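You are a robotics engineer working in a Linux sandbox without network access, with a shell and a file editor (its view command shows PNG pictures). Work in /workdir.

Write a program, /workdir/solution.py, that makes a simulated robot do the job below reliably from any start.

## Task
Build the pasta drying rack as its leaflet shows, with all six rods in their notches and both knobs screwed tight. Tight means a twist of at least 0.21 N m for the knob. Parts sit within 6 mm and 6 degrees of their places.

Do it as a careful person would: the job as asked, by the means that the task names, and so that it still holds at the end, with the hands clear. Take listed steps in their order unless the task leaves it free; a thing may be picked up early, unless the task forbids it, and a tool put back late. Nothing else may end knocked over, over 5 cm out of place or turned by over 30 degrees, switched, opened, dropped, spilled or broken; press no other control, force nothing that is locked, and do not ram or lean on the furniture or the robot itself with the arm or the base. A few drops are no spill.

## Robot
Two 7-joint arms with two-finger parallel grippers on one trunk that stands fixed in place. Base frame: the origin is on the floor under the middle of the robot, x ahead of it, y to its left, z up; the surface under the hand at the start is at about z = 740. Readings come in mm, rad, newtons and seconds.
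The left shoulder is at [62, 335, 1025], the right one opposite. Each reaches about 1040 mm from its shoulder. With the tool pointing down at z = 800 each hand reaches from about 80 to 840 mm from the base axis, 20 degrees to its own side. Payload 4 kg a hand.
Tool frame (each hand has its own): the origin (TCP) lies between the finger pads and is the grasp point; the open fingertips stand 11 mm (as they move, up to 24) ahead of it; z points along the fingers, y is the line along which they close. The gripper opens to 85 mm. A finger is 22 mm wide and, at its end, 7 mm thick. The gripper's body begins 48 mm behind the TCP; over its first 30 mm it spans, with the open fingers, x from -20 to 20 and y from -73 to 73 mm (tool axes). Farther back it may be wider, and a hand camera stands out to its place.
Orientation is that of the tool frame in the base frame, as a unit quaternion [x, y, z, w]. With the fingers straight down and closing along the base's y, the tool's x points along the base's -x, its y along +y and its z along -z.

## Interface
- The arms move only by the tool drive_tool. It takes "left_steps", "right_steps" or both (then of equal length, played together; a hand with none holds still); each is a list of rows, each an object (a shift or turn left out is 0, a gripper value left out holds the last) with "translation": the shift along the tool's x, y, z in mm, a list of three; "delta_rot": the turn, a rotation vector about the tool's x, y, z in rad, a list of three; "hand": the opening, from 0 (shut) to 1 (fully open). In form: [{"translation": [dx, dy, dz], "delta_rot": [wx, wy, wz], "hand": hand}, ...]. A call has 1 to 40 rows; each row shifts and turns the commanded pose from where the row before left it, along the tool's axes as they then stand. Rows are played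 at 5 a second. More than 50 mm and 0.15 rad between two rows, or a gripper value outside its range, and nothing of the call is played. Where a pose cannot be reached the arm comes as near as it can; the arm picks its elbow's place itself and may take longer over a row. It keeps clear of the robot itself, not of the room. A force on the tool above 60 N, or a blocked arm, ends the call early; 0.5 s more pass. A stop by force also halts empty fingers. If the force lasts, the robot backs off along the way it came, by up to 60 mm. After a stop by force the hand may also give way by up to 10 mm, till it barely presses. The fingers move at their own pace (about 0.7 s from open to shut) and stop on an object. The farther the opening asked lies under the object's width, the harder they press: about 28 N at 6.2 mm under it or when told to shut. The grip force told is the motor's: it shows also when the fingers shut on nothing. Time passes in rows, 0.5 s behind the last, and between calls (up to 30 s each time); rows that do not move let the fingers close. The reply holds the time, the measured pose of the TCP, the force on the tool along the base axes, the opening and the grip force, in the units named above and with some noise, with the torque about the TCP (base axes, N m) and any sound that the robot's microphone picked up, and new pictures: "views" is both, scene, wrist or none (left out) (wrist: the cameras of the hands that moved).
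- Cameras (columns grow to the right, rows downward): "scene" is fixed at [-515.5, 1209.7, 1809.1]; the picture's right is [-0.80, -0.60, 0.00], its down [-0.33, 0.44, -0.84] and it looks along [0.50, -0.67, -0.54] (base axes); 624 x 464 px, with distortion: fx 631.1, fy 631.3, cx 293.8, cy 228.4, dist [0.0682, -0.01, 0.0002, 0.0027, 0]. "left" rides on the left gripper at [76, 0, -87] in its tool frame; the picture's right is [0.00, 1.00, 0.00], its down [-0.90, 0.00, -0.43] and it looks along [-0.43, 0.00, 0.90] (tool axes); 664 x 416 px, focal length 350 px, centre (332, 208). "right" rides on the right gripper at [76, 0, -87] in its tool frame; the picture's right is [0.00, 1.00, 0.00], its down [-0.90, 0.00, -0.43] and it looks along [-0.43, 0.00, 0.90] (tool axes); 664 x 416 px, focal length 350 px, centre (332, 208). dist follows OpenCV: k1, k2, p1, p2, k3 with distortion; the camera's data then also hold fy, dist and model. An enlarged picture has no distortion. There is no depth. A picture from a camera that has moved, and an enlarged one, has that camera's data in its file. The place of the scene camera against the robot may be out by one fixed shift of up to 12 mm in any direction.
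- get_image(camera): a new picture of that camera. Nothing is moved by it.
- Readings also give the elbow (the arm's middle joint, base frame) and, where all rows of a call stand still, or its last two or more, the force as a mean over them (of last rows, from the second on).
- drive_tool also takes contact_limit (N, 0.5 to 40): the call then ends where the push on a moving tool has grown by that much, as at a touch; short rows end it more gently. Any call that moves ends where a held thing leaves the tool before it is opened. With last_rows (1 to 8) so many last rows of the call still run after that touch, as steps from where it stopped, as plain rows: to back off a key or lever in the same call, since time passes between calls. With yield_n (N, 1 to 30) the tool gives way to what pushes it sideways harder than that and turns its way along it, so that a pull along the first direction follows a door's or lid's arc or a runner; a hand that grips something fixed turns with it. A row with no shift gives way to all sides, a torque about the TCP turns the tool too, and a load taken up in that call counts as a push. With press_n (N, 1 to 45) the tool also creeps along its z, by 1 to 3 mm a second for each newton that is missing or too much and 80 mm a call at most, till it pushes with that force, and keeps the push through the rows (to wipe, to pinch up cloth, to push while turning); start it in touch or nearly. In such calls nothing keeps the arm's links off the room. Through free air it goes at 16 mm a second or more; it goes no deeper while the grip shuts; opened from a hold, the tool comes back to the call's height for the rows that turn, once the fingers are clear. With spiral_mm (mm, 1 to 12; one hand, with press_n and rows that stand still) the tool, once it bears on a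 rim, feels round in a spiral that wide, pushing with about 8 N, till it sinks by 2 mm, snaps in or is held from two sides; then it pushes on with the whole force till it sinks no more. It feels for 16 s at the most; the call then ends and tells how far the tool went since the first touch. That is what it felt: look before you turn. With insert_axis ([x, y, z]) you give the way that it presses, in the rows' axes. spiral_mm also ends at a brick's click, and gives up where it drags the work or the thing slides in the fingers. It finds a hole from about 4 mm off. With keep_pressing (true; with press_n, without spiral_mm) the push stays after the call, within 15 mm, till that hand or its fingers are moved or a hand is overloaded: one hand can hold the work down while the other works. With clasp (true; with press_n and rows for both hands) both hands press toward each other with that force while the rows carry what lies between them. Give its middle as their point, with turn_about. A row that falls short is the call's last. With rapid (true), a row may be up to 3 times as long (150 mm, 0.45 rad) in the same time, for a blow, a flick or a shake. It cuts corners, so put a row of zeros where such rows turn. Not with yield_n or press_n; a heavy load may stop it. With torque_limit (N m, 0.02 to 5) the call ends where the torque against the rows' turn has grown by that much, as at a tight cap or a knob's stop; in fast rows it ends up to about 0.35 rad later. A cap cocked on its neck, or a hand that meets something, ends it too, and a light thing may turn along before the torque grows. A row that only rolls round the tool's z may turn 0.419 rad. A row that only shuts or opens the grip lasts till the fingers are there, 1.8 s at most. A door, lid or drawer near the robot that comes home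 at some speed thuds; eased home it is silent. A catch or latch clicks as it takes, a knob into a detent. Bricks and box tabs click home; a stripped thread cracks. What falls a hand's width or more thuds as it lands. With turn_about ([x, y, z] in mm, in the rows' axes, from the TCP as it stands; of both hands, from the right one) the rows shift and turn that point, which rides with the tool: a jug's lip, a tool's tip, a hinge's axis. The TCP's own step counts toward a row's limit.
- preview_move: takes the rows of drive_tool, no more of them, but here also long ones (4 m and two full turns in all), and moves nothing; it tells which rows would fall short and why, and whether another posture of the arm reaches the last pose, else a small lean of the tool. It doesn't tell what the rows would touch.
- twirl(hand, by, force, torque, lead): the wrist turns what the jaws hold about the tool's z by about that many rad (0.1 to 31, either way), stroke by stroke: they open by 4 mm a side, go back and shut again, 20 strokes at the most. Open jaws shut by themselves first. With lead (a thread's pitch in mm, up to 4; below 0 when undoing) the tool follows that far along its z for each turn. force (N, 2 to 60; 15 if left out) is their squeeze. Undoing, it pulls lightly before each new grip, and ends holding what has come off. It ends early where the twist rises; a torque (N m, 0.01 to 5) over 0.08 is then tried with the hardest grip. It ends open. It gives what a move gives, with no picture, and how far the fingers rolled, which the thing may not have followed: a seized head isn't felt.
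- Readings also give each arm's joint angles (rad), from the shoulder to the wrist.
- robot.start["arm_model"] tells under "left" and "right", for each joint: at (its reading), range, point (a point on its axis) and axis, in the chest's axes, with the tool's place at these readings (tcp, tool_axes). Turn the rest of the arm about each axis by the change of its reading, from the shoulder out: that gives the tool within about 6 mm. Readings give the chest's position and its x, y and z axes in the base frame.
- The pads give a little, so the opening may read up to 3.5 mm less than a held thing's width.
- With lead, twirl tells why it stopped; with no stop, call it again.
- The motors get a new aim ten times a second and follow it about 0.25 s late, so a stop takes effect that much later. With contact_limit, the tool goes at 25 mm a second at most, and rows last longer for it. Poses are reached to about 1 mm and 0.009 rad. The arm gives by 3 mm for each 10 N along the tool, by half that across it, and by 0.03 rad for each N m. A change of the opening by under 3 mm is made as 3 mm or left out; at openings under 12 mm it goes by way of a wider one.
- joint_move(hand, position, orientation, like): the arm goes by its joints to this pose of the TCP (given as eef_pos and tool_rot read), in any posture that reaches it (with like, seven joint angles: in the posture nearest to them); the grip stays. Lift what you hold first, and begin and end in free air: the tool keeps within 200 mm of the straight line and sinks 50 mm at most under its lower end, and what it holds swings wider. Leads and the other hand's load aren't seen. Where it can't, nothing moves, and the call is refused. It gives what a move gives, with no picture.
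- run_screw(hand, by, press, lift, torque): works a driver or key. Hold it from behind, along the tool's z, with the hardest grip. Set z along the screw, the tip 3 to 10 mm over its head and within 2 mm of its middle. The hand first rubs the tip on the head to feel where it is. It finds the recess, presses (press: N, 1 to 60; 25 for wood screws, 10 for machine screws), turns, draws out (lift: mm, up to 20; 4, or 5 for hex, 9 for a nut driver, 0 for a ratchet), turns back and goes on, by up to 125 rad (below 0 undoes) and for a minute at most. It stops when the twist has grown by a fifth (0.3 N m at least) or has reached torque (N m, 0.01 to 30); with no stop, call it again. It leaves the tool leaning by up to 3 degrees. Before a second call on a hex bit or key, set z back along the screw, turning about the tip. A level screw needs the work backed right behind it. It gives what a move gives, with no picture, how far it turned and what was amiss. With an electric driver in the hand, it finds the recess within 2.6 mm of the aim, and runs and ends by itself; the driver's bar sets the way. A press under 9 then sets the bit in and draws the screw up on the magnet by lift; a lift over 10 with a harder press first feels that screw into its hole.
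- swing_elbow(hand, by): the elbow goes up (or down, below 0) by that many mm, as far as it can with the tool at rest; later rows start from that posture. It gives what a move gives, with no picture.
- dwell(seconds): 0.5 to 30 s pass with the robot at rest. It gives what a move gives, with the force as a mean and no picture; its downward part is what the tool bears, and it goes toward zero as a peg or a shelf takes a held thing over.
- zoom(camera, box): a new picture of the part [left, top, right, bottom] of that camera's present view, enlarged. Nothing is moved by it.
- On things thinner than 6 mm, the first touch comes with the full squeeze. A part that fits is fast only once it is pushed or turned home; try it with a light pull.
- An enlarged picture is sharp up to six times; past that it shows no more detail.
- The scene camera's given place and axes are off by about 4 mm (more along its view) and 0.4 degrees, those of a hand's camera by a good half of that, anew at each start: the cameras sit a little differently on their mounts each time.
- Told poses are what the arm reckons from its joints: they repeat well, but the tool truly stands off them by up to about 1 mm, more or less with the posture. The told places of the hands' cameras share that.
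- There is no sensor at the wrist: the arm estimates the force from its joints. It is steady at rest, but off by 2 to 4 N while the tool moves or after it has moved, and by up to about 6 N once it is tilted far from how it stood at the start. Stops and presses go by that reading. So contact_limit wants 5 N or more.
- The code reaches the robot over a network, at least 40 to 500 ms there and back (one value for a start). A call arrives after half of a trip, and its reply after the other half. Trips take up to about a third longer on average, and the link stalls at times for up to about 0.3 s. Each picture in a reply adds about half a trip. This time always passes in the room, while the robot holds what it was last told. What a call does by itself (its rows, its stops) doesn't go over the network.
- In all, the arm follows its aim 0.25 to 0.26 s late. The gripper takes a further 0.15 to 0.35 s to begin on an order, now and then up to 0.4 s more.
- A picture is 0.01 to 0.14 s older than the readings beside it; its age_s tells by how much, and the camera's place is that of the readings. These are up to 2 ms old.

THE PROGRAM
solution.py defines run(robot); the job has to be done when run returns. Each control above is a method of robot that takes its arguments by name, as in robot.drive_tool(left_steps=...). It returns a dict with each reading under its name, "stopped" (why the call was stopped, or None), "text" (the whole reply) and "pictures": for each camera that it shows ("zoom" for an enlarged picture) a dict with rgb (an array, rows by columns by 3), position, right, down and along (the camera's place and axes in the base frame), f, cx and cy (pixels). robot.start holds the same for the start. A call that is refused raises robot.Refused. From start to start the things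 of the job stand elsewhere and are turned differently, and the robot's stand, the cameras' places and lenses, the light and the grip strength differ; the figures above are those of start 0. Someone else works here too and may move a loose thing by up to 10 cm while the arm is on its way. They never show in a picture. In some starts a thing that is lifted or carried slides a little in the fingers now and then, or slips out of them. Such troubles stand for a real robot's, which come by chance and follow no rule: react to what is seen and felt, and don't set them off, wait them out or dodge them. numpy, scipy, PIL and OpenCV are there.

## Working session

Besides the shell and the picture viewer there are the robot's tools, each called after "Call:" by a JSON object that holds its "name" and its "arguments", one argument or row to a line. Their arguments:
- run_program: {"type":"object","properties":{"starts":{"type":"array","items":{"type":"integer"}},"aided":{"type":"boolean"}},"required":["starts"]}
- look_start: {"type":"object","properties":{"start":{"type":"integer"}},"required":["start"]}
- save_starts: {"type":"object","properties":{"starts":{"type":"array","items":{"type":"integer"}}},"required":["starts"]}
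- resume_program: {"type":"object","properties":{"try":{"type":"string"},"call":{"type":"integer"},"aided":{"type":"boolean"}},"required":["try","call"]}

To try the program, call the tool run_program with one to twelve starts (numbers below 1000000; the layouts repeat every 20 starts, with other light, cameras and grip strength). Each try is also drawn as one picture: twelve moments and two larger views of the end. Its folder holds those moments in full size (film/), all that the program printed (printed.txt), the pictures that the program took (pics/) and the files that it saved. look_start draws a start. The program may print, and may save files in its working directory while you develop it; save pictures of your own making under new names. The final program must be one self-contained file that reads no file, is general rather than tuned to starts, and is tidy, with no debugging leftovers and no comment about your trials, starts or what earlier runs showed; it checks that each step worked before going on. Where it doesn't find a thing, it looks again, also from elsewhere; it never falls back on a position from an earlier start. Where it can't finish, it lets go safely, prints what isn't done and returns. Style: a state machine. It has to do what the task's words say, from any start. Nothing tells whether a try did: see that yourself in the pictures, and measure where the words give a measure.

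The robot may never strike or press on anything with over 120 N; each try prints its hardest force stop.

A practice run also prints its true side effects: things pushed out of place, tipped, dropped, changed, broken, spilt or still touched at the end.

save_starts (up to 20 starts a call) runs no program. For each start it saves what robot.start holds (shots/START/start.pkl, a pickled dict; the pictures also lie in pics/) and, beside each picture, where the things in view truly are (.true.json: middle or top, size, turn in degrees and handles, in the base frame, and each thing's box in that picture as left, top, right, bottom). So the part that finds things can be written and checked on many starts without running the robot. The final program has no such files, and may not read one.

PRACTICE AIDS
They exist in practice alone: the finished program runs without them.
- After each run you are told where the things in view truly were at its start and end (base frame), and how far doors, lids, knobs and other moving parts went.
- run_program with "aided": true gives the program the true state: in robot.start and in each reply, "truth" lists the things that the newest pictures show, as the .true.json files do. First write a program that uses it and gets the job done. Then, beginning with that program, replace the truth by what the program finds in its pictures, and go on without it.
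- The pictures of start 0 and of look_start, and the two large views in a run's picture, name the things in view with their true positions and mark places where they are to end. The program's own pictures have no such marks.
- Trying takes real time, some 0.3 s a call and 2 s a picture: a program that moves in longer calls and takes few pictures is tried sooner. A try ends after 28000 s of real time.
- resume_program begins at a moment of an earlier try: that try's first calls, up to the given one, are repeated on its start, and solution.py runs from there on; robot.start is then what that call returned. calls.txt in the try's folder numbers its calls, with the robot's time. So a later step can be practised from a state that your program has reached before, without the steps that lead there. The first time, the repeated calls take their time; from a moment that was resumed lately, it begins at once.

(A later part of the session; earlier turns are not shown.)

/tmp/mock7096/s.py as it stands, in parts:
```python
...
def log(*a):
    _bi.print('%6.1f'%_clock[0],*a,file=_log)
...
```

View /workdir/runs/021_start57/film.png

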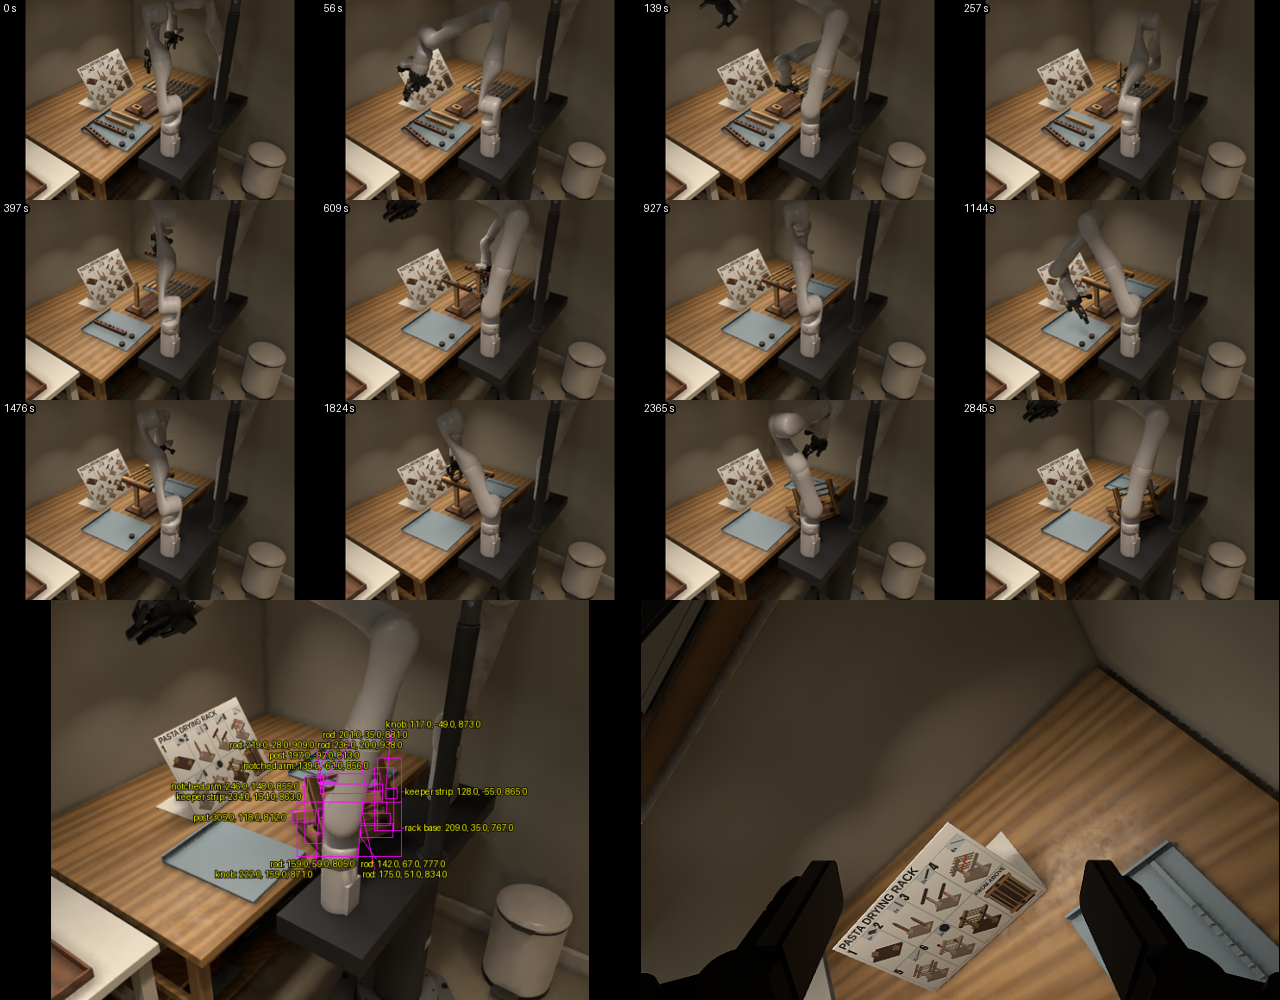

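```bash
cd /workdir; sed -n '1,175p' runs/021_start58/log.txt | cut -c1-190
```

```text
   0.0 STATE survey call 0
   2.0   jump left [540.0, 247.4, 1216.0] [-131.5, 12.9, -163.1] dq 0.06 dt 2.0
   4.3   jump left [438.8, 535.9, 1424.8] [-62.3, 1.4, -126.1] dq 0.06 dt 2.3
   8.5   jump right [496.0, -323.3, 1124.3] [-98.4, -5.2, -168.6] dq 0.05 dt 4.2
  12.6   jump right [497.9, -252.8, 1145.5] [-14.9, -22.1, 180.0] dq 0.03 dt 4.1
  14.2   jump right [474.5, -279.7, 1091.1] [-15.0, -22.1, 180.0] dq 0.16 dt 1.6
  15.4   creep [0.35 0.04 -0.29 -0.11 0.04 -0.01]
  18.5   jump right [354.5, -129.7, 1091.1] [-15.0, -22.1, 180.0] dq 0.14 dt 3.1
  22.7   jump right [451.2, -156.9, 1115.6] [-25.0, -18.1, -173.2] dq 0.03 dt 3.1
  27.1   jump right [517.3, -305.9, 1348.2] [-52.6, -27.3, -142.7] dq 0.07 dt 4.4
  28.9   jump right [491.3, -328.2, 1424.9] [-61.0, -33.7, -135.0] dq 0.01 dt 1.8
  33.0   jump left [604.9, 278.0, 1191.8] [-32.7, -28.3, -166.6] dq 0.03 dt 4.1
  35.2   jump left [583.8, 139.5, 1090.7] [-15.0, -22.2, 180.0] dq 0.02 dt 2.2
  36.4   creep [0.14 -0.34 -0.05 0.00 0.00 0.00]
  41.2   jump left [393.9, 110.1, 1090.7] [15.0, -22.2, 180.0] dq 0.11 dt 4.8
  42.5   creep [0.10 0.12 -0.07 0.00 0.00 0.00]
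  47.2   jump left [353.9, 340.1, 1090.7] [15.0, -22.2, 180.0] dq 0.13 dt 4.7
  51.7   jump left [353.9, 550.1, 1090.7] [15.0, -22.2, 180.0] dq 0.12 dt 3.3
  53.0   creep [0.09 0.32 -0.18 0.11 0.01 0.02]
  55.0   jump left [465.3, 470.1, 1079.3] [16.4, -31.8, 177.0] dq 0.13 dt 2.0
  56.1   creep [-0.18 -0.29 -0.36 -0.14 0.20 -0.03]
  56.1    best base [1, 2, 3, 4, 5, 6, 7] [479.5, 166.7, 791.6] [-0.0, 0.1, -0.2] d [1.49 -1.34 -2.43 -0.20 0.12 -0.01] sup 0.61 len 8370
  56.1    best base [1, 2, 3, 4, 5, 6, 7] [520.7, 166.0, 790.2] [0.1, -0.3, -0.2] d [-5.26 -1.96 -3.83 -0.24 -0.34 0.08] sup 0.34 len 8612
  56.1    best base [1, 2, 3, 4, 5, 6, 7] [767.1, 430.7, 794.6] [89.8, -0.0, 0.1] d [2.69 2.89 0.58 0.14 -0.04 -0.22] sup 0.33 len 2627
  56.1    best base [1, 2, 3, 4, 5, 6, 7] [601.6, -267.1, 795.1] [89.2, 0.1, 0.3] d [-7.33 8.90 1.12 0.31 0.07 0.65] sup 0.33 len 4951
  68.2   jump left [482.4, 318.1, 972.8] [-75.2, -1.8, -174.8] dq 0.06 dt 12.1
  72.1   jump left [464.1, 179.7, 969.9] [-161.3, -8.0, -174.9] dq 0.02 dt 3.9
  73.3   creep [-0.16 -0.08 -0.22 0.00 0.00 0.00]
  75.9   jump left [492.1, 234.6, 893.7] [-113.1, -36.1, -173.7] dq 0.02 dt 2.6
  77.0   creep [0.30 0.01 -0.03 -0.05 -0.18 0.06]
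  81.2   jump left [492.1, 209.9, 905.9] [-64.4, -13.3, 168.2] dq 0.01 dt 4.2
  85.0   jump left [494.8, 179.2, 969.9] [-18.7, -8.0, 174.9] dq 0.03 dt 3.8
  86.2   creep [0.02 -0.23 0.08 -0.01 -0.01 0.11]
  90.9   jump left [469.4, 140.8, 917.0] [23.4, -4.9, -166.7] dq 0.02 dt 4.7
  95.2   jump left [466.9, 98.8, 893.7] [66.9, -36.1, -173.7] dq 0.02 dt 4.3
  96.4   creep [0.21 0.07 -0.23 -0.11 -0.09 0.04]
  96.4 calibrated left 4 [2.28 1.98 0.23 0.11 -0.04 -0.06] [477.7, 165.1, 792.5] [0.1, 0.1, -0.0]
 100.1   jump left [583.0, 316.8, 1128.0] [99.1, -7.5, 161.3] dq 0.02 dt 3.7
 103.0   jump left [438.8, 536.0, 1424.8] [119.7, 1.3, 126.1] dq 0.01 dt 2.9
 107.5   jump right [561.2, -75.7, 1208.5] [61.5, -25.5, 159.7] dq 0.03 dt 4.5
 112.0   jump right [412.0, 151.9, 960.3] [161.4, 6.3, 170.1] dq 0.03 dt 4.5
 113.2   creep [-0.42 0.19 -0.33 0.00 0.00 0.00]
 117.2   jump right [414.6, 109.3, 931.0] [-110.8, 15.7, -166.7] dq 0.02 dt 4.0
 118.3   creep [0.20 -0.54 -0.03 -0.10 -0.04 0.08]
 124.0   jump right [462.9, 101.9, 924.2] [128.1, 4.7, 171.1] dq 0.00 dt 5.7
 129.4   jump right [493.4, 153.0, 971.2] [18.7, -7.9, -174.9] dq 0.01 dt 5.4
 134.6   jump right [486.9, 130.2, 918.8] [65.6, -18.6, -173.1] dq 0.01 dt 4.0
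 138.3   jump right [466.2, 106.6, 900.0] [116.5, -27.7, 164.6] dq 0.02 dt 3.7
 139.4   creep [-0.09 -0.05 0.17 0.06 0.09 0.03]
 139.4 calibrated right 4 [-1.19 -4.05 -0.74 -0.10 -0.12 -0.08] [478.7, 165.2, 791.6] [-0.1, 0.1, -0.1]
 139.4    best post [1, 2, 3, 4, 5, 6, 7] [364.8, 171.7, 866.6] [-0.6, 0.1, -1.4] d [1.00 6.35 -1.15 -1.39 0.04 -0.54] sup 0.25 len 1024
 139.4    best post [1, 2, 3, 4, 5, 6, 7] [595.4, 160.6, 867.5] [-0.0, 1.0, 2.5] d [1.60 -4.51 0.01 2.56 0.93 -0.00] sup 0.23 len 975
 139.4 FOUND 50s 0 built; 0 trays; base [478.7, 165.2, 791.6] [-0.1, 0.1, -0.1]
 139.4       post [546.6, 367.4, 761.8] [90.0, -0.4, 90.1] err 2
 139.4       rod [388.2, -266.7, 763.2] [179.3, 7.6, 89.7] err 1
 139.4       post [546.5, 305.1, 761.9] [90.0, -0.2, 90.1] err 2
 139.4       notched arm [428.7, 426.3, 759.0] [87.5, -0.2, -0.1] err 2
 139.4       rod [425.2, -267.0, 763.4] [179.3, 10.7, 89.5] err 2
 139.4       notched arm [549.7, 499.6, 759.0] [-90.0, 0.4, -0.0] err 2
 139.4       rod [462.3, -267.6, 763.8] [179.5, -14.1, 89.5] err 1
 139.4       rod [499.4, -267.8, 764.2] [179.4, -4.0, 89.7] err 1
 139.4       keeper strip [661.6, -270.1, 763.3] [-0.7, -0.7, -0.5] err 1
 139.4       keeper strip [617.0, -269.9, 761.8] [-0.4, -0.9, 0.1] err 2
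 139.4       rod [536.3, -268.0, 764.8] [179.4, -5.9, 89.7] err 2
 139.4       rod [573.3, -270.0, 765.8] [179.6, 2.0, 88.6] err 2
 139.4       knob [372.0, 296.9, 760.0] [0.0, 0.0, 0.0] err 1
 139.4       knob [332.5, 493.5, 755.6] [0.0, 0.0, 0.0] err 2
 139.4    best board [1, 2, 3, 4, 5, 6, 7] [528.7, -269.0, 747.2] [-0.7, -0.1, 0.5] d [2.67 -2.96 -2.85 0.54 -0.09 -0.69] sup 0.75 len 5097
 139.4    best board [1, 2, 3, 4, 5, 6, 7] [520.0, 405.2, 747.7] [-0.0, -0.0, 0.1] d [-2.05 -0.76 -2.31 0.06 -0.03 -0.04] sup 0.72 len 6588
 139.4 STATE choose call 61
 139.4 STATE approach call 61 post left tilt 30/59 [546.5, 305.1, 761.9] [90.0, -0.2, 90.1] -> [363.8, 165.4, 867.7] [179.9, -0.1, 0.1]
 173.5   jump right [600.2, -91.7, 1157.0] [106.1, -12.3, 145.3] dq 0.03 dt 2.1
 175.6   jump right [491.3, -328.2, 1424.9] [85.5, -6.2, 126.3] dq 0.02 dt 2.1
 180.2   jump left [547.5, 484.4, 1225.9] [30.3, -25.7, 178.5] dq 0.02 dt 4.6
 183.5   jump left [570.3, 435.4, 1099.7] [-30.1, -3.1, -171.8] dq 0.02 dt 3.3
 187.5   jump left [556.4, 369.1, 963.1] [-104.5, -1.9, 167.6] dq 0.01 dt 4.0
 191.5   jump left [516.4, 305.1, 847.1] [-179.8, -30.1, 179.7] dq 0.02 dt 4.0
 192.7   creep [0.05 0.40 -0.08 -0.14 -0.00 0.08]
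 195.4   creep [-0.19 -0.00 0.12 -0.11 -0.00 -0.03]
 195.4    best post [16, 17] [546.0, 304.7, 761.8] [89.8, 0.2, 90.5] d [-0.42 -0.09 -0.47 0.45 -0.17 -0.40] sup 0.93 len 525
 195.4    best post [16, 17] [546.0, 304.7, 761.7] [89.8, 0.1, 90.6] d [-0.00 -0.10 0.00 0.09 -0.01 -0.13] sup 0.93 len 525
 195.4    best post [16, 17] [545.9, 366.8, 761.8] [89.9, -0.2, 90.4] d [-0.65 -0.02 -0.64 0.37 -0.07 -0.27] sup 0.94 len 534
 195.4    best post [16, 17] [545.9, 366.8, 761.8] [89.9, -0.1, 90.5] d [-0.00 -0.05 0.01 0.06 0.00 0.12] sup 0.94 len 534
 195.4 STATE pick call 73
 201.1   descended [[-0.11, -0.1, -0.1]] dt 3.1
 203.0   guarded left left [ 0.4 -0.  -0.3] F [1.8 0.1 2.1]
 204.2   creep [0.22 0.20 -0.57 0.03 -0.11 -0.11]
 209.7   creep [-0.12 0.30 0.39 0.00 0.11 0.00]
 209.7    fit post* [18] [-33.3, -0.1, -1.6] [90.2, -0.0, -120.1] d [-0.12 0.04 0.04 0.04 -0.04 0.00] sup 0.95 len 155
 209.7    fit post* [18] [-33.2, -0.1, -2.3] [90.2, -0.0, -120.2] d [-0.12 0.66 0.32 -0.02 -0.04 0.01] sup 0.96 len 155
 209.7    fit post* [18] [-32.2, -0.1, -3.9] [90.2, -0.0, -121.5] d [-0.10 2.58 0.28 -1.32 -0.03 0.00] sup 0.96 len 155
 209.7 STATE align call 84
 213.7   jump left [456.3, 226.7, 904.6] [-145.5, 7.4, 130.0] dq 0.03 dt 4.0
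 217.1   jump left [368.5, 141.4, 1062.8] [-90.1, 59.9, 179.9] dq 0.06 dt 3.4
 218.8   jump left [363.7, 150.2, 943.7] [-90.2, 59.9, 179.9] dq 0.04 dt 1.7
 220.0   creep [-0.32 0.10 -0.65 -0.07 0.07 0.04]
 220.0    fit post* [19] [-33.2, -0.1, -1.5] [90.2, -0.0, -120.1] d [0.06 -0.02 -0.14 -0.05 0.05 -0.00] sup 0.87 len 155
 220.0    fit post* [19] [-32.8, 0.0, -0.9] [90.1, -0.1, -120.7] d [0.17 -0.37 -0.83 -0.65 0.12 -0.02] sup 0.89 len 155
 220.0    fit post* [19] [-30.1, -0.0, -4.1] [90.1, -0.1, -124.1] d [0.07 3.80 -1.56 -3.96 0.11 -0.00] sup 0.91 len 161
 221.5   jump left [363.8, 150.0, 899.3] [-89.8, 59.8, -179.8] dq 0.01 dt 1.5
 223.6   creep [-0.50 0.40 0.06 -0.07 0.07 0.04]
 223.6    fit post* [20] [-33.1, -0.0, -1.4] [90.2, -0.1, -120.2] d [0.05 -0.01 -0.18 -0.02 0.04 -0.01] sup 0.90 len 155
 223.6    fit post* [20] [-32.4, 0.0, -0.6] [90.2, -0.0, -121.1] d [0.06 -0.41 -1.21 -1.00 -0.02 -0.02] sup 0.95 len 155
 223.6    fit post* [20] [-31.6, 0.0, -1.1] [90.2, -0.0, -122.1] d [0.06 0.46 -1.56 -1.93 -0.02 -0.02] sup 0.96 len 154
 223.6    fit base [20] [478.0, 167.2, 791.7] [-0.1, 0.0, -0.0] d [-0.66 2.07 0.09 0.03 -0.05 -0.08] sup 0.94 len 334
 226.0   creep [-0.21 0.10 -0.24 0.11 0.11 0.03]
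 226.0    fit post* [21] [-33.1, 0.1, -1.4] [90.2, -0.1, -120.3] d [0.06 -0.07 0.02 -0.10 -0.02 -0.00] sup 0.94 len 155
 226.0    fit post* [21] [-32.7, 0.1, -0.7] [90.2, -0.1, -120.8] d [0.08 -0.50 -0.66 -0.65 -0.01 -0.01] sup 0.95 len 155
 226.0    fit post* [21] [-32.8, 0.1, -0.4] [90.2, -0.1, -120.8] d [0.08 -0.75 -0.77 -0.62 -0.01 -0.01] sup 0.96 len 155
 226.0    fit base [20, 21] [478.1, 166.9, 792.1] [-0.1, -0.0, 0.0] d [0.03 -0.32 0.38 0.05 -0.05 0.07] sup 0.91 len 600
 227.2 STATE insert call 97
 237.0   descended [[-0.21, -1.02, 0.03]] dt 9.8
 238.6    STOP left stopped in row 4 (left hand): the force on the tool changed by as much as was asked; the commanded pose now lies on the row's line, as far along as th
 238.6   guarded left left [-0.5 -1.  36.6] F [ 0.9 -1.3 -0.1]
 239.8    fit post* [22] [-33.1, -0.1, -1.4] [90.3, 0.0, -120.3] d [-0.12 -0.03 -0.00 -0.05 -0.10 0.02] sup 0.85 len 134
 239.8    fit post* [22] [-33.4, 0.1, -1.0] [90.1, -0.1, -121.3] d [0.04 -0.49 0.00 -1.00 0.05 -0.00] sup 0.87 len 133
 239.8    fit post* [22] [-31.9, 0.1, -3.7] [90.1, -0.1, -123.9] d [0.06 2.58 0.13 -3.68 0.13 -0.01] sup 0.88 len 131
 255.7    >> left the left tool went since the first touch: [-9.2, -0.3, -0.3]
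 256.9    fit post* [23] [-33.1, -0.1, -1.3] [90.3, 0.0, -120.3] d [-0.00 -0.03 0.00 -0.03 -0.01 0.00] sup 0.95 len 63
 256.9    fit post* [23] [-33.4, -0.1, -0.9] [90.3, 0.0, -120.8] d [0.01 -0.50 0.00 -0.47 -0.00 -0.00] sup 0.96 len 63
 256.9    fit post* [23] [-33.6, -0.1, -0.5] [90.3, -0.0, -120.6] d [0.01 -1.03 0.00 -0.27 0.00 -0.00] sup 0.96 len 63
 261.4 STATE check call 117
 262.6   creep [0.16 -0.19 0.33 0.00 0.00 0.00]
 265.3   creep [0.45 -0.10 0.03 -0.14 0.00 0.08]
 265.3    best post [24, 25] [354.2, 165.9, 869.2] [177.4, -0.0, 0.1] d [-1.30 0.59 -0.00 0.03 -0.42 -1.05] sup 0.94 len 447
 265.3    fit base [24, 25] [479.6, 166.7, 792.2] [0.3, 0.0, 0.1] d [1.55 -0.17 0.12 0.06 0.06 0.35] sup 0.44 len 1021
 265.3 ## CHECK: the base is not where it was
 265.3 STATE recover call 122
 268.1   creep [0.23 0.18 0.46 0.07 -0.00 -0.18]
 268.1 STATE survey call 124
 269.9   jump left [293.3, 77.7, 963.7] [-86.5, 42.7, -173.8] dq 0.01 dt 1.8
 273.1   jump left [506.3, 244.6, 1127.3] [-43.4, -3.4, -168.2] dq 0.01 dt 3.2
 276.4   jump left [438.8, 535.9, 1424.8] [-12.8, -45.8, -147.6] dq 0.02 dt 3.3
 281.5   jump right [493.2, -254.1, 1106.8] [5.8, -21.2, 175.2] dq 0.06 dt 5.1
 283.8   jump right [441.9, -260.2, 1090.6] [-15.0, -22.2, 180.0] dq 0.14 dt 2.3
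 284.9   creep [0.16 0.26 0.07 -0.13 -0.10 -0.02]
 287.8   jump right [321.9, -110.2, 1090.6] [-15.0, -22.2, 180.0] dq 0.13 dt 2.9
 289.0   creep [0.08 0.07 0.14 -0.01 -0.11 -0.00]
 293.0   jump right [465.3, -154.9, 1123.6] [-28.2, -16.2, -170.8] dq 0.06 dt 4.0
 297.6   jump right [491.3, -328.2, 1424.9] [-61.0, -33.7, -135.0] dq 0.00 dt 4.6
 300.2   jump left [573.4, 244.3, 1155.4] [-12.5, -27.6, -175.8] dq 0.04 dt 2.6
 301.4   jump left [557.7, 161.5, 1090.9] [-15.0, -22.0, 180.0] dq 0.02 dt 1.2
 309.0   jump left [366.8, 133.0, 1090.9] [15.0, -22.0, 180.0] dq 0.15 dt 4.9
 313.8   jump left [361.5, 270.7, 1074.9] [-0.3, -12.4, 178.1] dq 0.02 dt 3.5
 317.1   jump left [327.7, 381.5, 1090.9] [-15.0, -22.0, 180.0] dq 0.11 dt 3.3
 318.4   creep [0.04 0.07 0.23 0.11 -0.04 0.01]
 321.2   jump left [326.0, 582.3, 1090.9] [-0.0, -22.0, 180.0] dq 0.12 dt 2.8
 322.4   creep [0.15 0.30 0.17 0.00 0.00 0.00]
 324.5   jump left [439.0, 511.5, 1079.8] [-16.4, -31.7, -177.0] dq 0.13 dt 2.1
 325.7   creep [-0.05 -0.19 -0.02 0.12 0.09 0.03]
 331.2   jump left [374.0, 177.9, 1162.9] [-15.0, -22.0, 180.0] dq 0.13 dt 5.5
 332.3   creep [0.00 -0.22 0.11 -0.09 0.02 -0.13]
 334.7   jump left [476.1, 177.8, 1153.7] [-16.4, -31.7, -177.0] dq 0.16 dt 2.4
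 335.9   creep [-0.04 -0.31 0.11 0.03 0.00 -0.11]
 335.9    best base [26, 27, 28, 29, 30, 31, 32, 33, 34] [469.9, 161.6, 793.4] [-1.1, 0.1, -0.0] d [-8.15 -5.33 1.28 -0.06 0.16 -1.03] sup 0.66 len 10074
 335.9    best base [26, 27, 28, 29, 30, 31, 32, 33, 34] [469.9, 161.6, 793.3] [-1.1, 0.1, -0.0] d [-2.11 -0.39 -0.74 -0.05 0.09 -1.09] sup 0.64 len 10620
 335.9    best base [26, 27, 28, 29, 30, 31, 32, 33, 34] [518.5, 160.7, 793.6] [-1.1, 0.1, -0.0] d [0.47 -1.30 -0.43 -0.02 0.13 -1.08] sup 0.35 len 10483
 335.9    best base [26, 27, 28, 29, 30, 31, 32, 33, 34] [604.8, -272.3, 796.7] [89.2, 0.3, 0.6] d [-14.31 -2.76 2.67 0.60 0.28 -0.79] sup 0.38 len 5871
 335.9    best base [26, 27, 28, 29, 30, 31, 32, 33, 34] [763.6, 576.4, 799.1] [89.7, 0.0, 0.2] d [0.37 8.38 5.12 0.17 0.04 -0.31] sup 0.21 len 3895
 335.9    best post [26, 27, 28, 29, 30, 31, 32, 33, 34] [355.1, 163.9, 868.3] [179.8, 0.9, -0.3] d [-8.75 -1.62 -2.46 -0.48 1.11 3.41] sup 0.64 len 1511
 335.9    best post [26, 27, 28, 29, 30, 31, 32, 33, 34] [546.7, 366.3, 762.5] [90.0, 0.2, 90.1] d [-0.54 0.71 0.71 -0.43 0.08 -0.34] sup 0.82 len 3953
 335.9    best post [26, 27, 28, 29, 30, 31, 32, 33, 34] [546.7, 366.3, 762.5] [90.0, 0.2, 90.1] d [-0.00 0.00 0.00 -0.00 -0.00 -0.21] sup 0.82 len 3955
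 335.9    best rod [26, 27, 28, 29, 30, 31, 32, 33, 34] [387.8, -266.6, 763.6] [179.4, 7.9, 89.5] d [0.28 0.44 0.10 -0.19 0.08 -0.33] sup 0.82 len 2231
 335.9    best arm [26, 27, 28, 29, 30, 31, 32, 33, 34] [428.7, 425.2, 759.5] [87.4, -0.5, 0.1] d [-1.14 -0.04 0.43 0.22 -0.29 -0.06] sup 0.75 len 5765
 335.9    best arm [26, 27, 28, 29, 30, 31, 32, 33, 34] [428.7, 425.2, 759.5] [87.4, -0.5, 0.1] d [-0.00 -0.00 -0.00 0.00 -0.48 -0.00] sup 0.75 len 5765
 335.9    best rod [26, 27, 28, 29, 30, 31, 32, 33, 34] [424.9, -266.9, 763.7] [179.4, 11.2, 89.5] d [0.29 0.32 0.07 -0.11 0.12 -0.44] sup 0.78 len 2264
 335.9    best arm [26, 27, 28, 29, 30, 31, 32, 33, 34] [549.6, 498.5, 759.3] [-89.9, 0.4, 0.1] d [1.04 -0.12 0.30 0.11 0.04 0.07] sup 0.72 len 6099
 335.9    best arm [26, 27, 28, 29, 30, 31, 32, 33, 34] [549.6, 498.5, 759.3] [-89.9, 0.3, 0.1] d [0.01 -0.00 -0.00 0.00 0.33 -0.00] sup 0.72 len 6099
 335.9    best rod [26, 27, 28, 29, 30, 31, 32, 33, 34] [462.0, -267.3, 764.1] [179.7, -13.7, 89.6] d [0.42 0.15 0.35 0.17 0.14 -0.50] sup 0.74 len 2288
 335.9    best rod [26, 27, 28, 29, 30, 31, 32, 33, 34] [499.0, -267.6, 764.6] [179.6, -4.8, 89.8] d [0.43 0.30 0.21 0.03 0.16 0.77] sup 0.73 len 2324
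 335.9    best keeper [26, 27, 28, 29, 30, 31, 32, 33, 34] [661.6, -270.5, 761.9] [-0.5, -2.9, -0.2] d [-0.02 -0.32 -1.34 0.26 -2.20 0.21] sup 0.72 len 2225
 335.9    best keeper [26, 27, 28, 29, 30, 31, 32, 33, 34] [661.5, -270.5, 761.9] [-0.5, -1.4, -0.2] d [-0.08 -0.04 -0.08 -0.00 -1.42 -0.01] sup 0.71 len 2223
 335.9    best keeper [26, 27, 28, 29, 30, 31, 32, 33, 34] [616.4, -269.9, 762.0] [-0.4, -2.0, -0.1] d [-0.63 -0.05 0.20 -0.15 -1.03 -0.00] sup 0.74 len 2170
 335.9    best keeper [26, 27, 28, 29, 30, 31, 32, 33, 34] [616.3, -269.9, 761.9] [-0.4, -0.7, -0.1] d [-0.09 -0.03 -0.03 -0.02 -0.74 -0.03] sup 0.74 len 2170
 335.9    best rod [26, 27, 28, 29, 30, 31, 32, 33, 34] [535.8, -268.0, 766.1] [179.4, -5.8, 90.6] d [0.66 1.26 0.00 0.89 -0.01 -0.14] sup 0.71 len 2167
```

```bash
cd /workdir; cat > dev/lg.sh <<'E'
#!/bin/bash
# lg.sh run t0 t1 : log lines between sim times, without moves
awk -v a=$2 -v b=$3 '$1+0>=a && $1+0<=b' /workdir/runs/$1/log.txt | grep -v " jump \| creep " | cut -c1-${4:-175}
E
chmod +x dev/lg.sh; dev/lg.sh 021_start58 336 850 | grep -v "best .*\[.*,.*,.*,.*,.*,.*,.*\] \[" | grep -v "^ *[0-9.]*       " | grep -v "\* \["
```

```text
 365.8    best post [35, 36] [545.8, 367.1, 761.8] [90.0, 0.3, 90.1] d [0.88 -0.68 -0.89 0.04 -0.01 -0.08] sup 0.94 len 520
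 365.8    best post [35, 36] [545.8, 367.1, 761.8] [90.0, 0.2, 90.1] d [0.01 -0.03 0.01 0.04 -0.00 -0.23] sup 0.94 len 521
 365.8 STATE pick call 168
 371.1   descended [[-0.2, -0.16, -0.6]] dt 2.9
 372.9   guarded left left [ 0.3 -0.2  0.6] F [-0.7 -0.4  3.8]
 379.6 STATE align call 179
 393.4    fit base [39] [469.5, 163.1, 793.4] [-1.2, 0.1, -0.0] d [-0.45 1.53 0.07 0.03 -0.04 -0.11] sup 0.91 len 324
 395.9    fit base [39, 40] [469.4, 163.2, 793.5] [-1.2, 0.0, 0.0] d [-0.10 0.01 0.03 0.02 -0.04 0.05] sup 0.93 len 601
 397.1 STATE insert call 191
 403.5   descended [[-0.38, 0.21, 0.25]] dt 6.4
 407.6   guarded left left [-0.5 -1.3  1.5] F [ 0.3 -2.4  3.8]
 412.9 STATE check call 203
 416.9    best post [42, 43] [583.9, 158.0, 868.9] [-0.7, -0.1, 0.5] d [0.01 -1.64 -0.00 0.79 -0.04 0.38] sup 0.86 len 451
 416.9    fit base [42, 43] [469.2, 161.6, 792.8] [-1.0, 0.1, 0.0] d [-0.15 -1.59 -0.70 -0.01 0.06 0.15] sup 0.83 len 1012
 416.9 ## misfit check post [1.6 0.6] [583.9 158.  868.9] ([584.0, 160.0, 870.0], -1.0, 0)
 416.9 STATE choose call 208
 416.9 STATE approach call 208 notched arm left tilt 0/0 [549.6, 498.5, 759.3] [-89.9, 0.3, 0.1] -> [584.4, 159.5, 947.6] [179.0, -0.1, -0.0]
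 427.9    best arm [44, 45] [548.8, 498.8, 759.3] [-90.0, -0.8, -0.1] d [-0.23 -0.80 -0.06 -0.17 -1.11 -0.02] sup 0.91 len 1306
 427.9    best arm [44, 45] [548.8, 498.8, 759.3] [-90.0, -0.6, -0.1] d [-0.02 -0.00 -0.00 -0.00 -0.61 -0.00] sup 0.91 len 1306
 427.9 STATE pick call 216
 434.8   descended [[0.58, 0.02, 0.29]] dt 2.9
 436.6   guarded left left [-0.6 -0.1 -0.4] F [0.5 1.8 3. ]
 443.2 STATE align call 227
 453.9    fit post [48] [584.7, 160.7, 868.8] [-0.8, -0.0, 0.4] d [0.76 2.71 -0.12 -0.12 0.05 -0.05] sup 0.79 len 232
 456.9    fit post [48, 49] [584.5, 160.6, 868.8] [-0.7, 0.1, 0.3] d [-0.21 -0.13 -0.00 -0.05 0.10 0.11] sup 0.76 len 460
 458.4 STATE insert call 239
 468.2   descended [[0.24, -0.1, 0.39], [0.21, -0.1, 0.35]] dt 9.8
 471.7   guarded left left [-0.1  0.   1.2] F [0.9 0.3 5. ]
 477.1 STATE check call 256
 481.0    best arm [51, 52] [584.8, 160.0, 947.1] [179.4, -0.7, -0.3] d [-0.43 0.06 0.17 -0.59 -0.82 0.45] sup 0.90 len 1241
 481.0    best arm [51, 52] [584.8, 160.0, 947.1] [179.4, -0.6, -0.3] d [-0.02 -0.01 -0.02 -0.02 -0.57 0.00] sup 0.90 len 1241
 481.0    fit post [51, 52] [584.9, 160.4, 868.5] [-0.8, -0.1, 0.2] d [0.39 -0.22 -0.33 -0.08 -0.19 -0.07] sup 0.87 len 286
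 481.0 ## misfit check notched arm [0.5 0.7] [584.8 160.  947.1] ([584.0, 160.0, 949.0], 179.0, 0)
 481.0 STATE choose call 261
 481.0 STATE approach call 261 notched arm left tilt 0/0 [428.7, 425.2, 759.5] [87.4, -0.5, 0.1] -> [355.4, 166.3, 947.5] [-1.0, 0.1, 0.0]
 490.8    best arm [53, 54] [427.7, 425.7, 759.4] [87.5, 0.7, 0.0] d [0.49 1.09 -0.02 -0.05 1.17 0.09] sup 0.89 len 1301
 490.8    best arm [53, 54] [427.6, 425.8, 759.4] [87.5, 0.6, 0.1] d [0.02 0.00 -0.02 0.00 0.57 -0.00] sup 0.89 len 1301
 490.8 STATE pick call 268
 497.7   descended [[-0.49, -0.31, 0.71]] dt 3.1
 499.6   guarded left left [-0.5 -0.  -0.9] F [ 0.  -0.3  2.1]
 506.0 STATE align call 279
 517.5    fit post [57] [345.1, 164.0, 869.6] [176.5, -0.2, 0.1] d [1.23 1.35 -0.06 -0.02 0.02 0.01] sup 0.34 len 210
 517.5 ## ALIGN: a post of the rack is not where it was
 517.5 STATE recover call 287
 520.3 STATE lay_down call 289
 536.1    STOP left stopped in row 25 (left hand): the force on the tool changed by as much as was asked; the commanded pose now lies on the row's line, as far along as t
 536.1   guarded left left [0.  0.2 4. ] F [ 3.3 -0.3  2.9]
 540.2 STATE choose call 299
 540.2 STATE survey call 299
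 607.0 FOUND 55s 3 built; 2 trays; base [469.9, 161.6, 793.9] [-1.1, 0.1, -0.2]
 607.0 STATE choose call 336
 607.0 STATE approach call 336 notched arm left tilt 0/0 [428.5, 425.2, 759.4] [87.7, -0.1, 0.0] -> [355.2, 164.4, 949.0] [-1.1, 0.1, -0.2]
 649.3    best arm [68, 69] [440.7, 410.3, 758.3] [-91.7, -4.2, -179.7] d [14.41 -1.83 1.09 0.31 4.27 -0.56] sup 0.14 len 868
 649.3    best arm [68, 69] [440.2, 406.9, 752.1] [-91.4, 1.0, 179.3] d [3.37 0.44 6.24 -0.97 -1.04 -0.33] sup 0.19 len 1163
 649.3 ## APPROACH: the notched arm is not where it was
 649.3 STATE recover call 344
 654.1 STATE survey call 346
 716.6 FOUND 51s 3 built; 2 trays; base [470.1, 161.4, 794.4] [-1.0, 0.4, -0.1]
 716.6 STATE choose call 379
 716.6 STATE approach call 379 notched arm left tilt 0/0 [500.9, 377.1, 758.5] [88.7, -0.3, -0.1] -> [356.4, 163.6, 950.3] [-1.0, 0.4, -0.1]
 758.8    best arm [79, 80] [500.1, 377.8, 759.3] [88.7, 0.5, 0.0] d [0.69 0.85 0.75 0.09 0.80 0.01] sup 0.90 len 1298
 758.8    best arm [79, 80] [500.1, 377.8, 759.3] [88.7, 0.4, 0.0] d [0.01 0.00 -0.01 0.00 0.38 0.00] sup 0.90 len 1298
 758.8 STATE pick call 387
 769.0   descended [[0.2, -0.1, -0.43]] dt 6.6
 770.9   guarded left left [ 0.4 -0.2 -0.2] F [ 0.  -0.5  2.1]
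 777.6 STATE align call 402
 789.8    fit post [83] [352.7, 162.7, 872.3] [176.6, -0.5, 0.2] d [-5.66 -0.61 -0.19 -0.01 -0.01 0.11] sup 0.72 len 244
 792.9    fit post [83, 84] [353.2, 163.1, 870.5] [177.2, -0.6, 0.2] d [-0.50 -0.36 -1.82 -0.04 -0.09 0.52] sup 0.69 len 466
 794.5 STATE insert call 414
 797.1   descended [[0.05, 0.07, 0.2], [0.12, 0.06, 0.27]] dt 2.6
 800.6   guarded left left [-0.5  0.3  0.9] F [ 0.4 -0.5  1.6]
 805.1 STATE check call 422
 809.0    best arm [86, 87] [353.8, 163.9, 946.9] [-1.1, -0.0, 0.3] d [0.11 0.24 -1.49 0.27 -0.59 -0.05] sup 0.88 len 1284
 809.0    best arm [86, 87] [353.8, 163.9, 946.9] [-1.1, -0.0, 0.4] d [0.00 0.00 -0.00 0.00 -0.05 -0.00] sup 0.88 len 1284
 809.0    fit post [86, 87] [353.8, 163.4, 869.7] [177.6, -0.4, -0.1] d [-0.62 -0.34 -0.78 -0.21 0.26 0.45] sup 0.77 len 273
 809.0 ## misfit check notched arm [2.  0.7] [353.8 163.9 946.9] ([354.0, 164.0, 949.0], -1.0, 0)
 809.0 STATE choose call 427
 809.0 STATE approach call 427 rod left tilt 0/0 [387.9, -266.9, 762.4] [179.4, 0.0, 89.2] -> [478.4, 190.4, 951.6] [-91.0, -0.1, 89.6]
 821.6    best rod [88, 89] [386.8, -267.6, 762.5] [179.5, 3.0, 90.0] d [1.10 0.06 -0.69 0.85 0.09 -2.99] sup 0.93 len 666
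 821.6    best rod [88, 89] [423.5, -267.8, 762.9] [179.5, -0.1, 89.9] d [1.47 0.11 -0.65 0.70 0.09 0.14] sup 0.94 len 560
 821.6    best rod [88, 89] [460.6, -268.1, 762.9] [179.3, -0.0, 90.2] d [1.61 -0.25 -0.57 0.97 -0.14 0.05] sup 0.86 len 683
 821.6 STATE pick call 435
 827.3   descended [[-0.38, -0.16, 0.83]] dt 2.9
 829.2   guarded left left [ 1.3 -0.2 -0.3] F [-1.5  1.9  1.9]
 835.9 STATE align call 446
 845.7    fit arm [92] [353.9, 163.8, 947.0] [-1.0, 0.1, 0.2] d [0.07 -0.11 0.11 -0.19 0.10 0.13] sup 0.88 len 764
 845.7    fit arm [92] [592.5, 158.0, 945.8] [179.5, -0.9, -0.2] d [0.00 0.00 0.00 0.00 0.00 0.00] sup 0.00 len 0
 849.1    fit arm [92, 93] [353.9, 163.8, 947.0] [-0.9, 0.2, 0.1] d [0.00 0.03 -0.01 -0.07 0.13 0.03] sup 0.89 len 761
 849.1    fit arm [92, 93] [592.1, 159.5, 946.9] [178.6, -0.9, -0.0] d [0.38 -1.49 1.09 0.17 0.03 -0.82] sup 0.40 len 708
 849.1 ## ALIGN: a notched arm of the rack is not where it was
 849.1 STATE recover call 457
```

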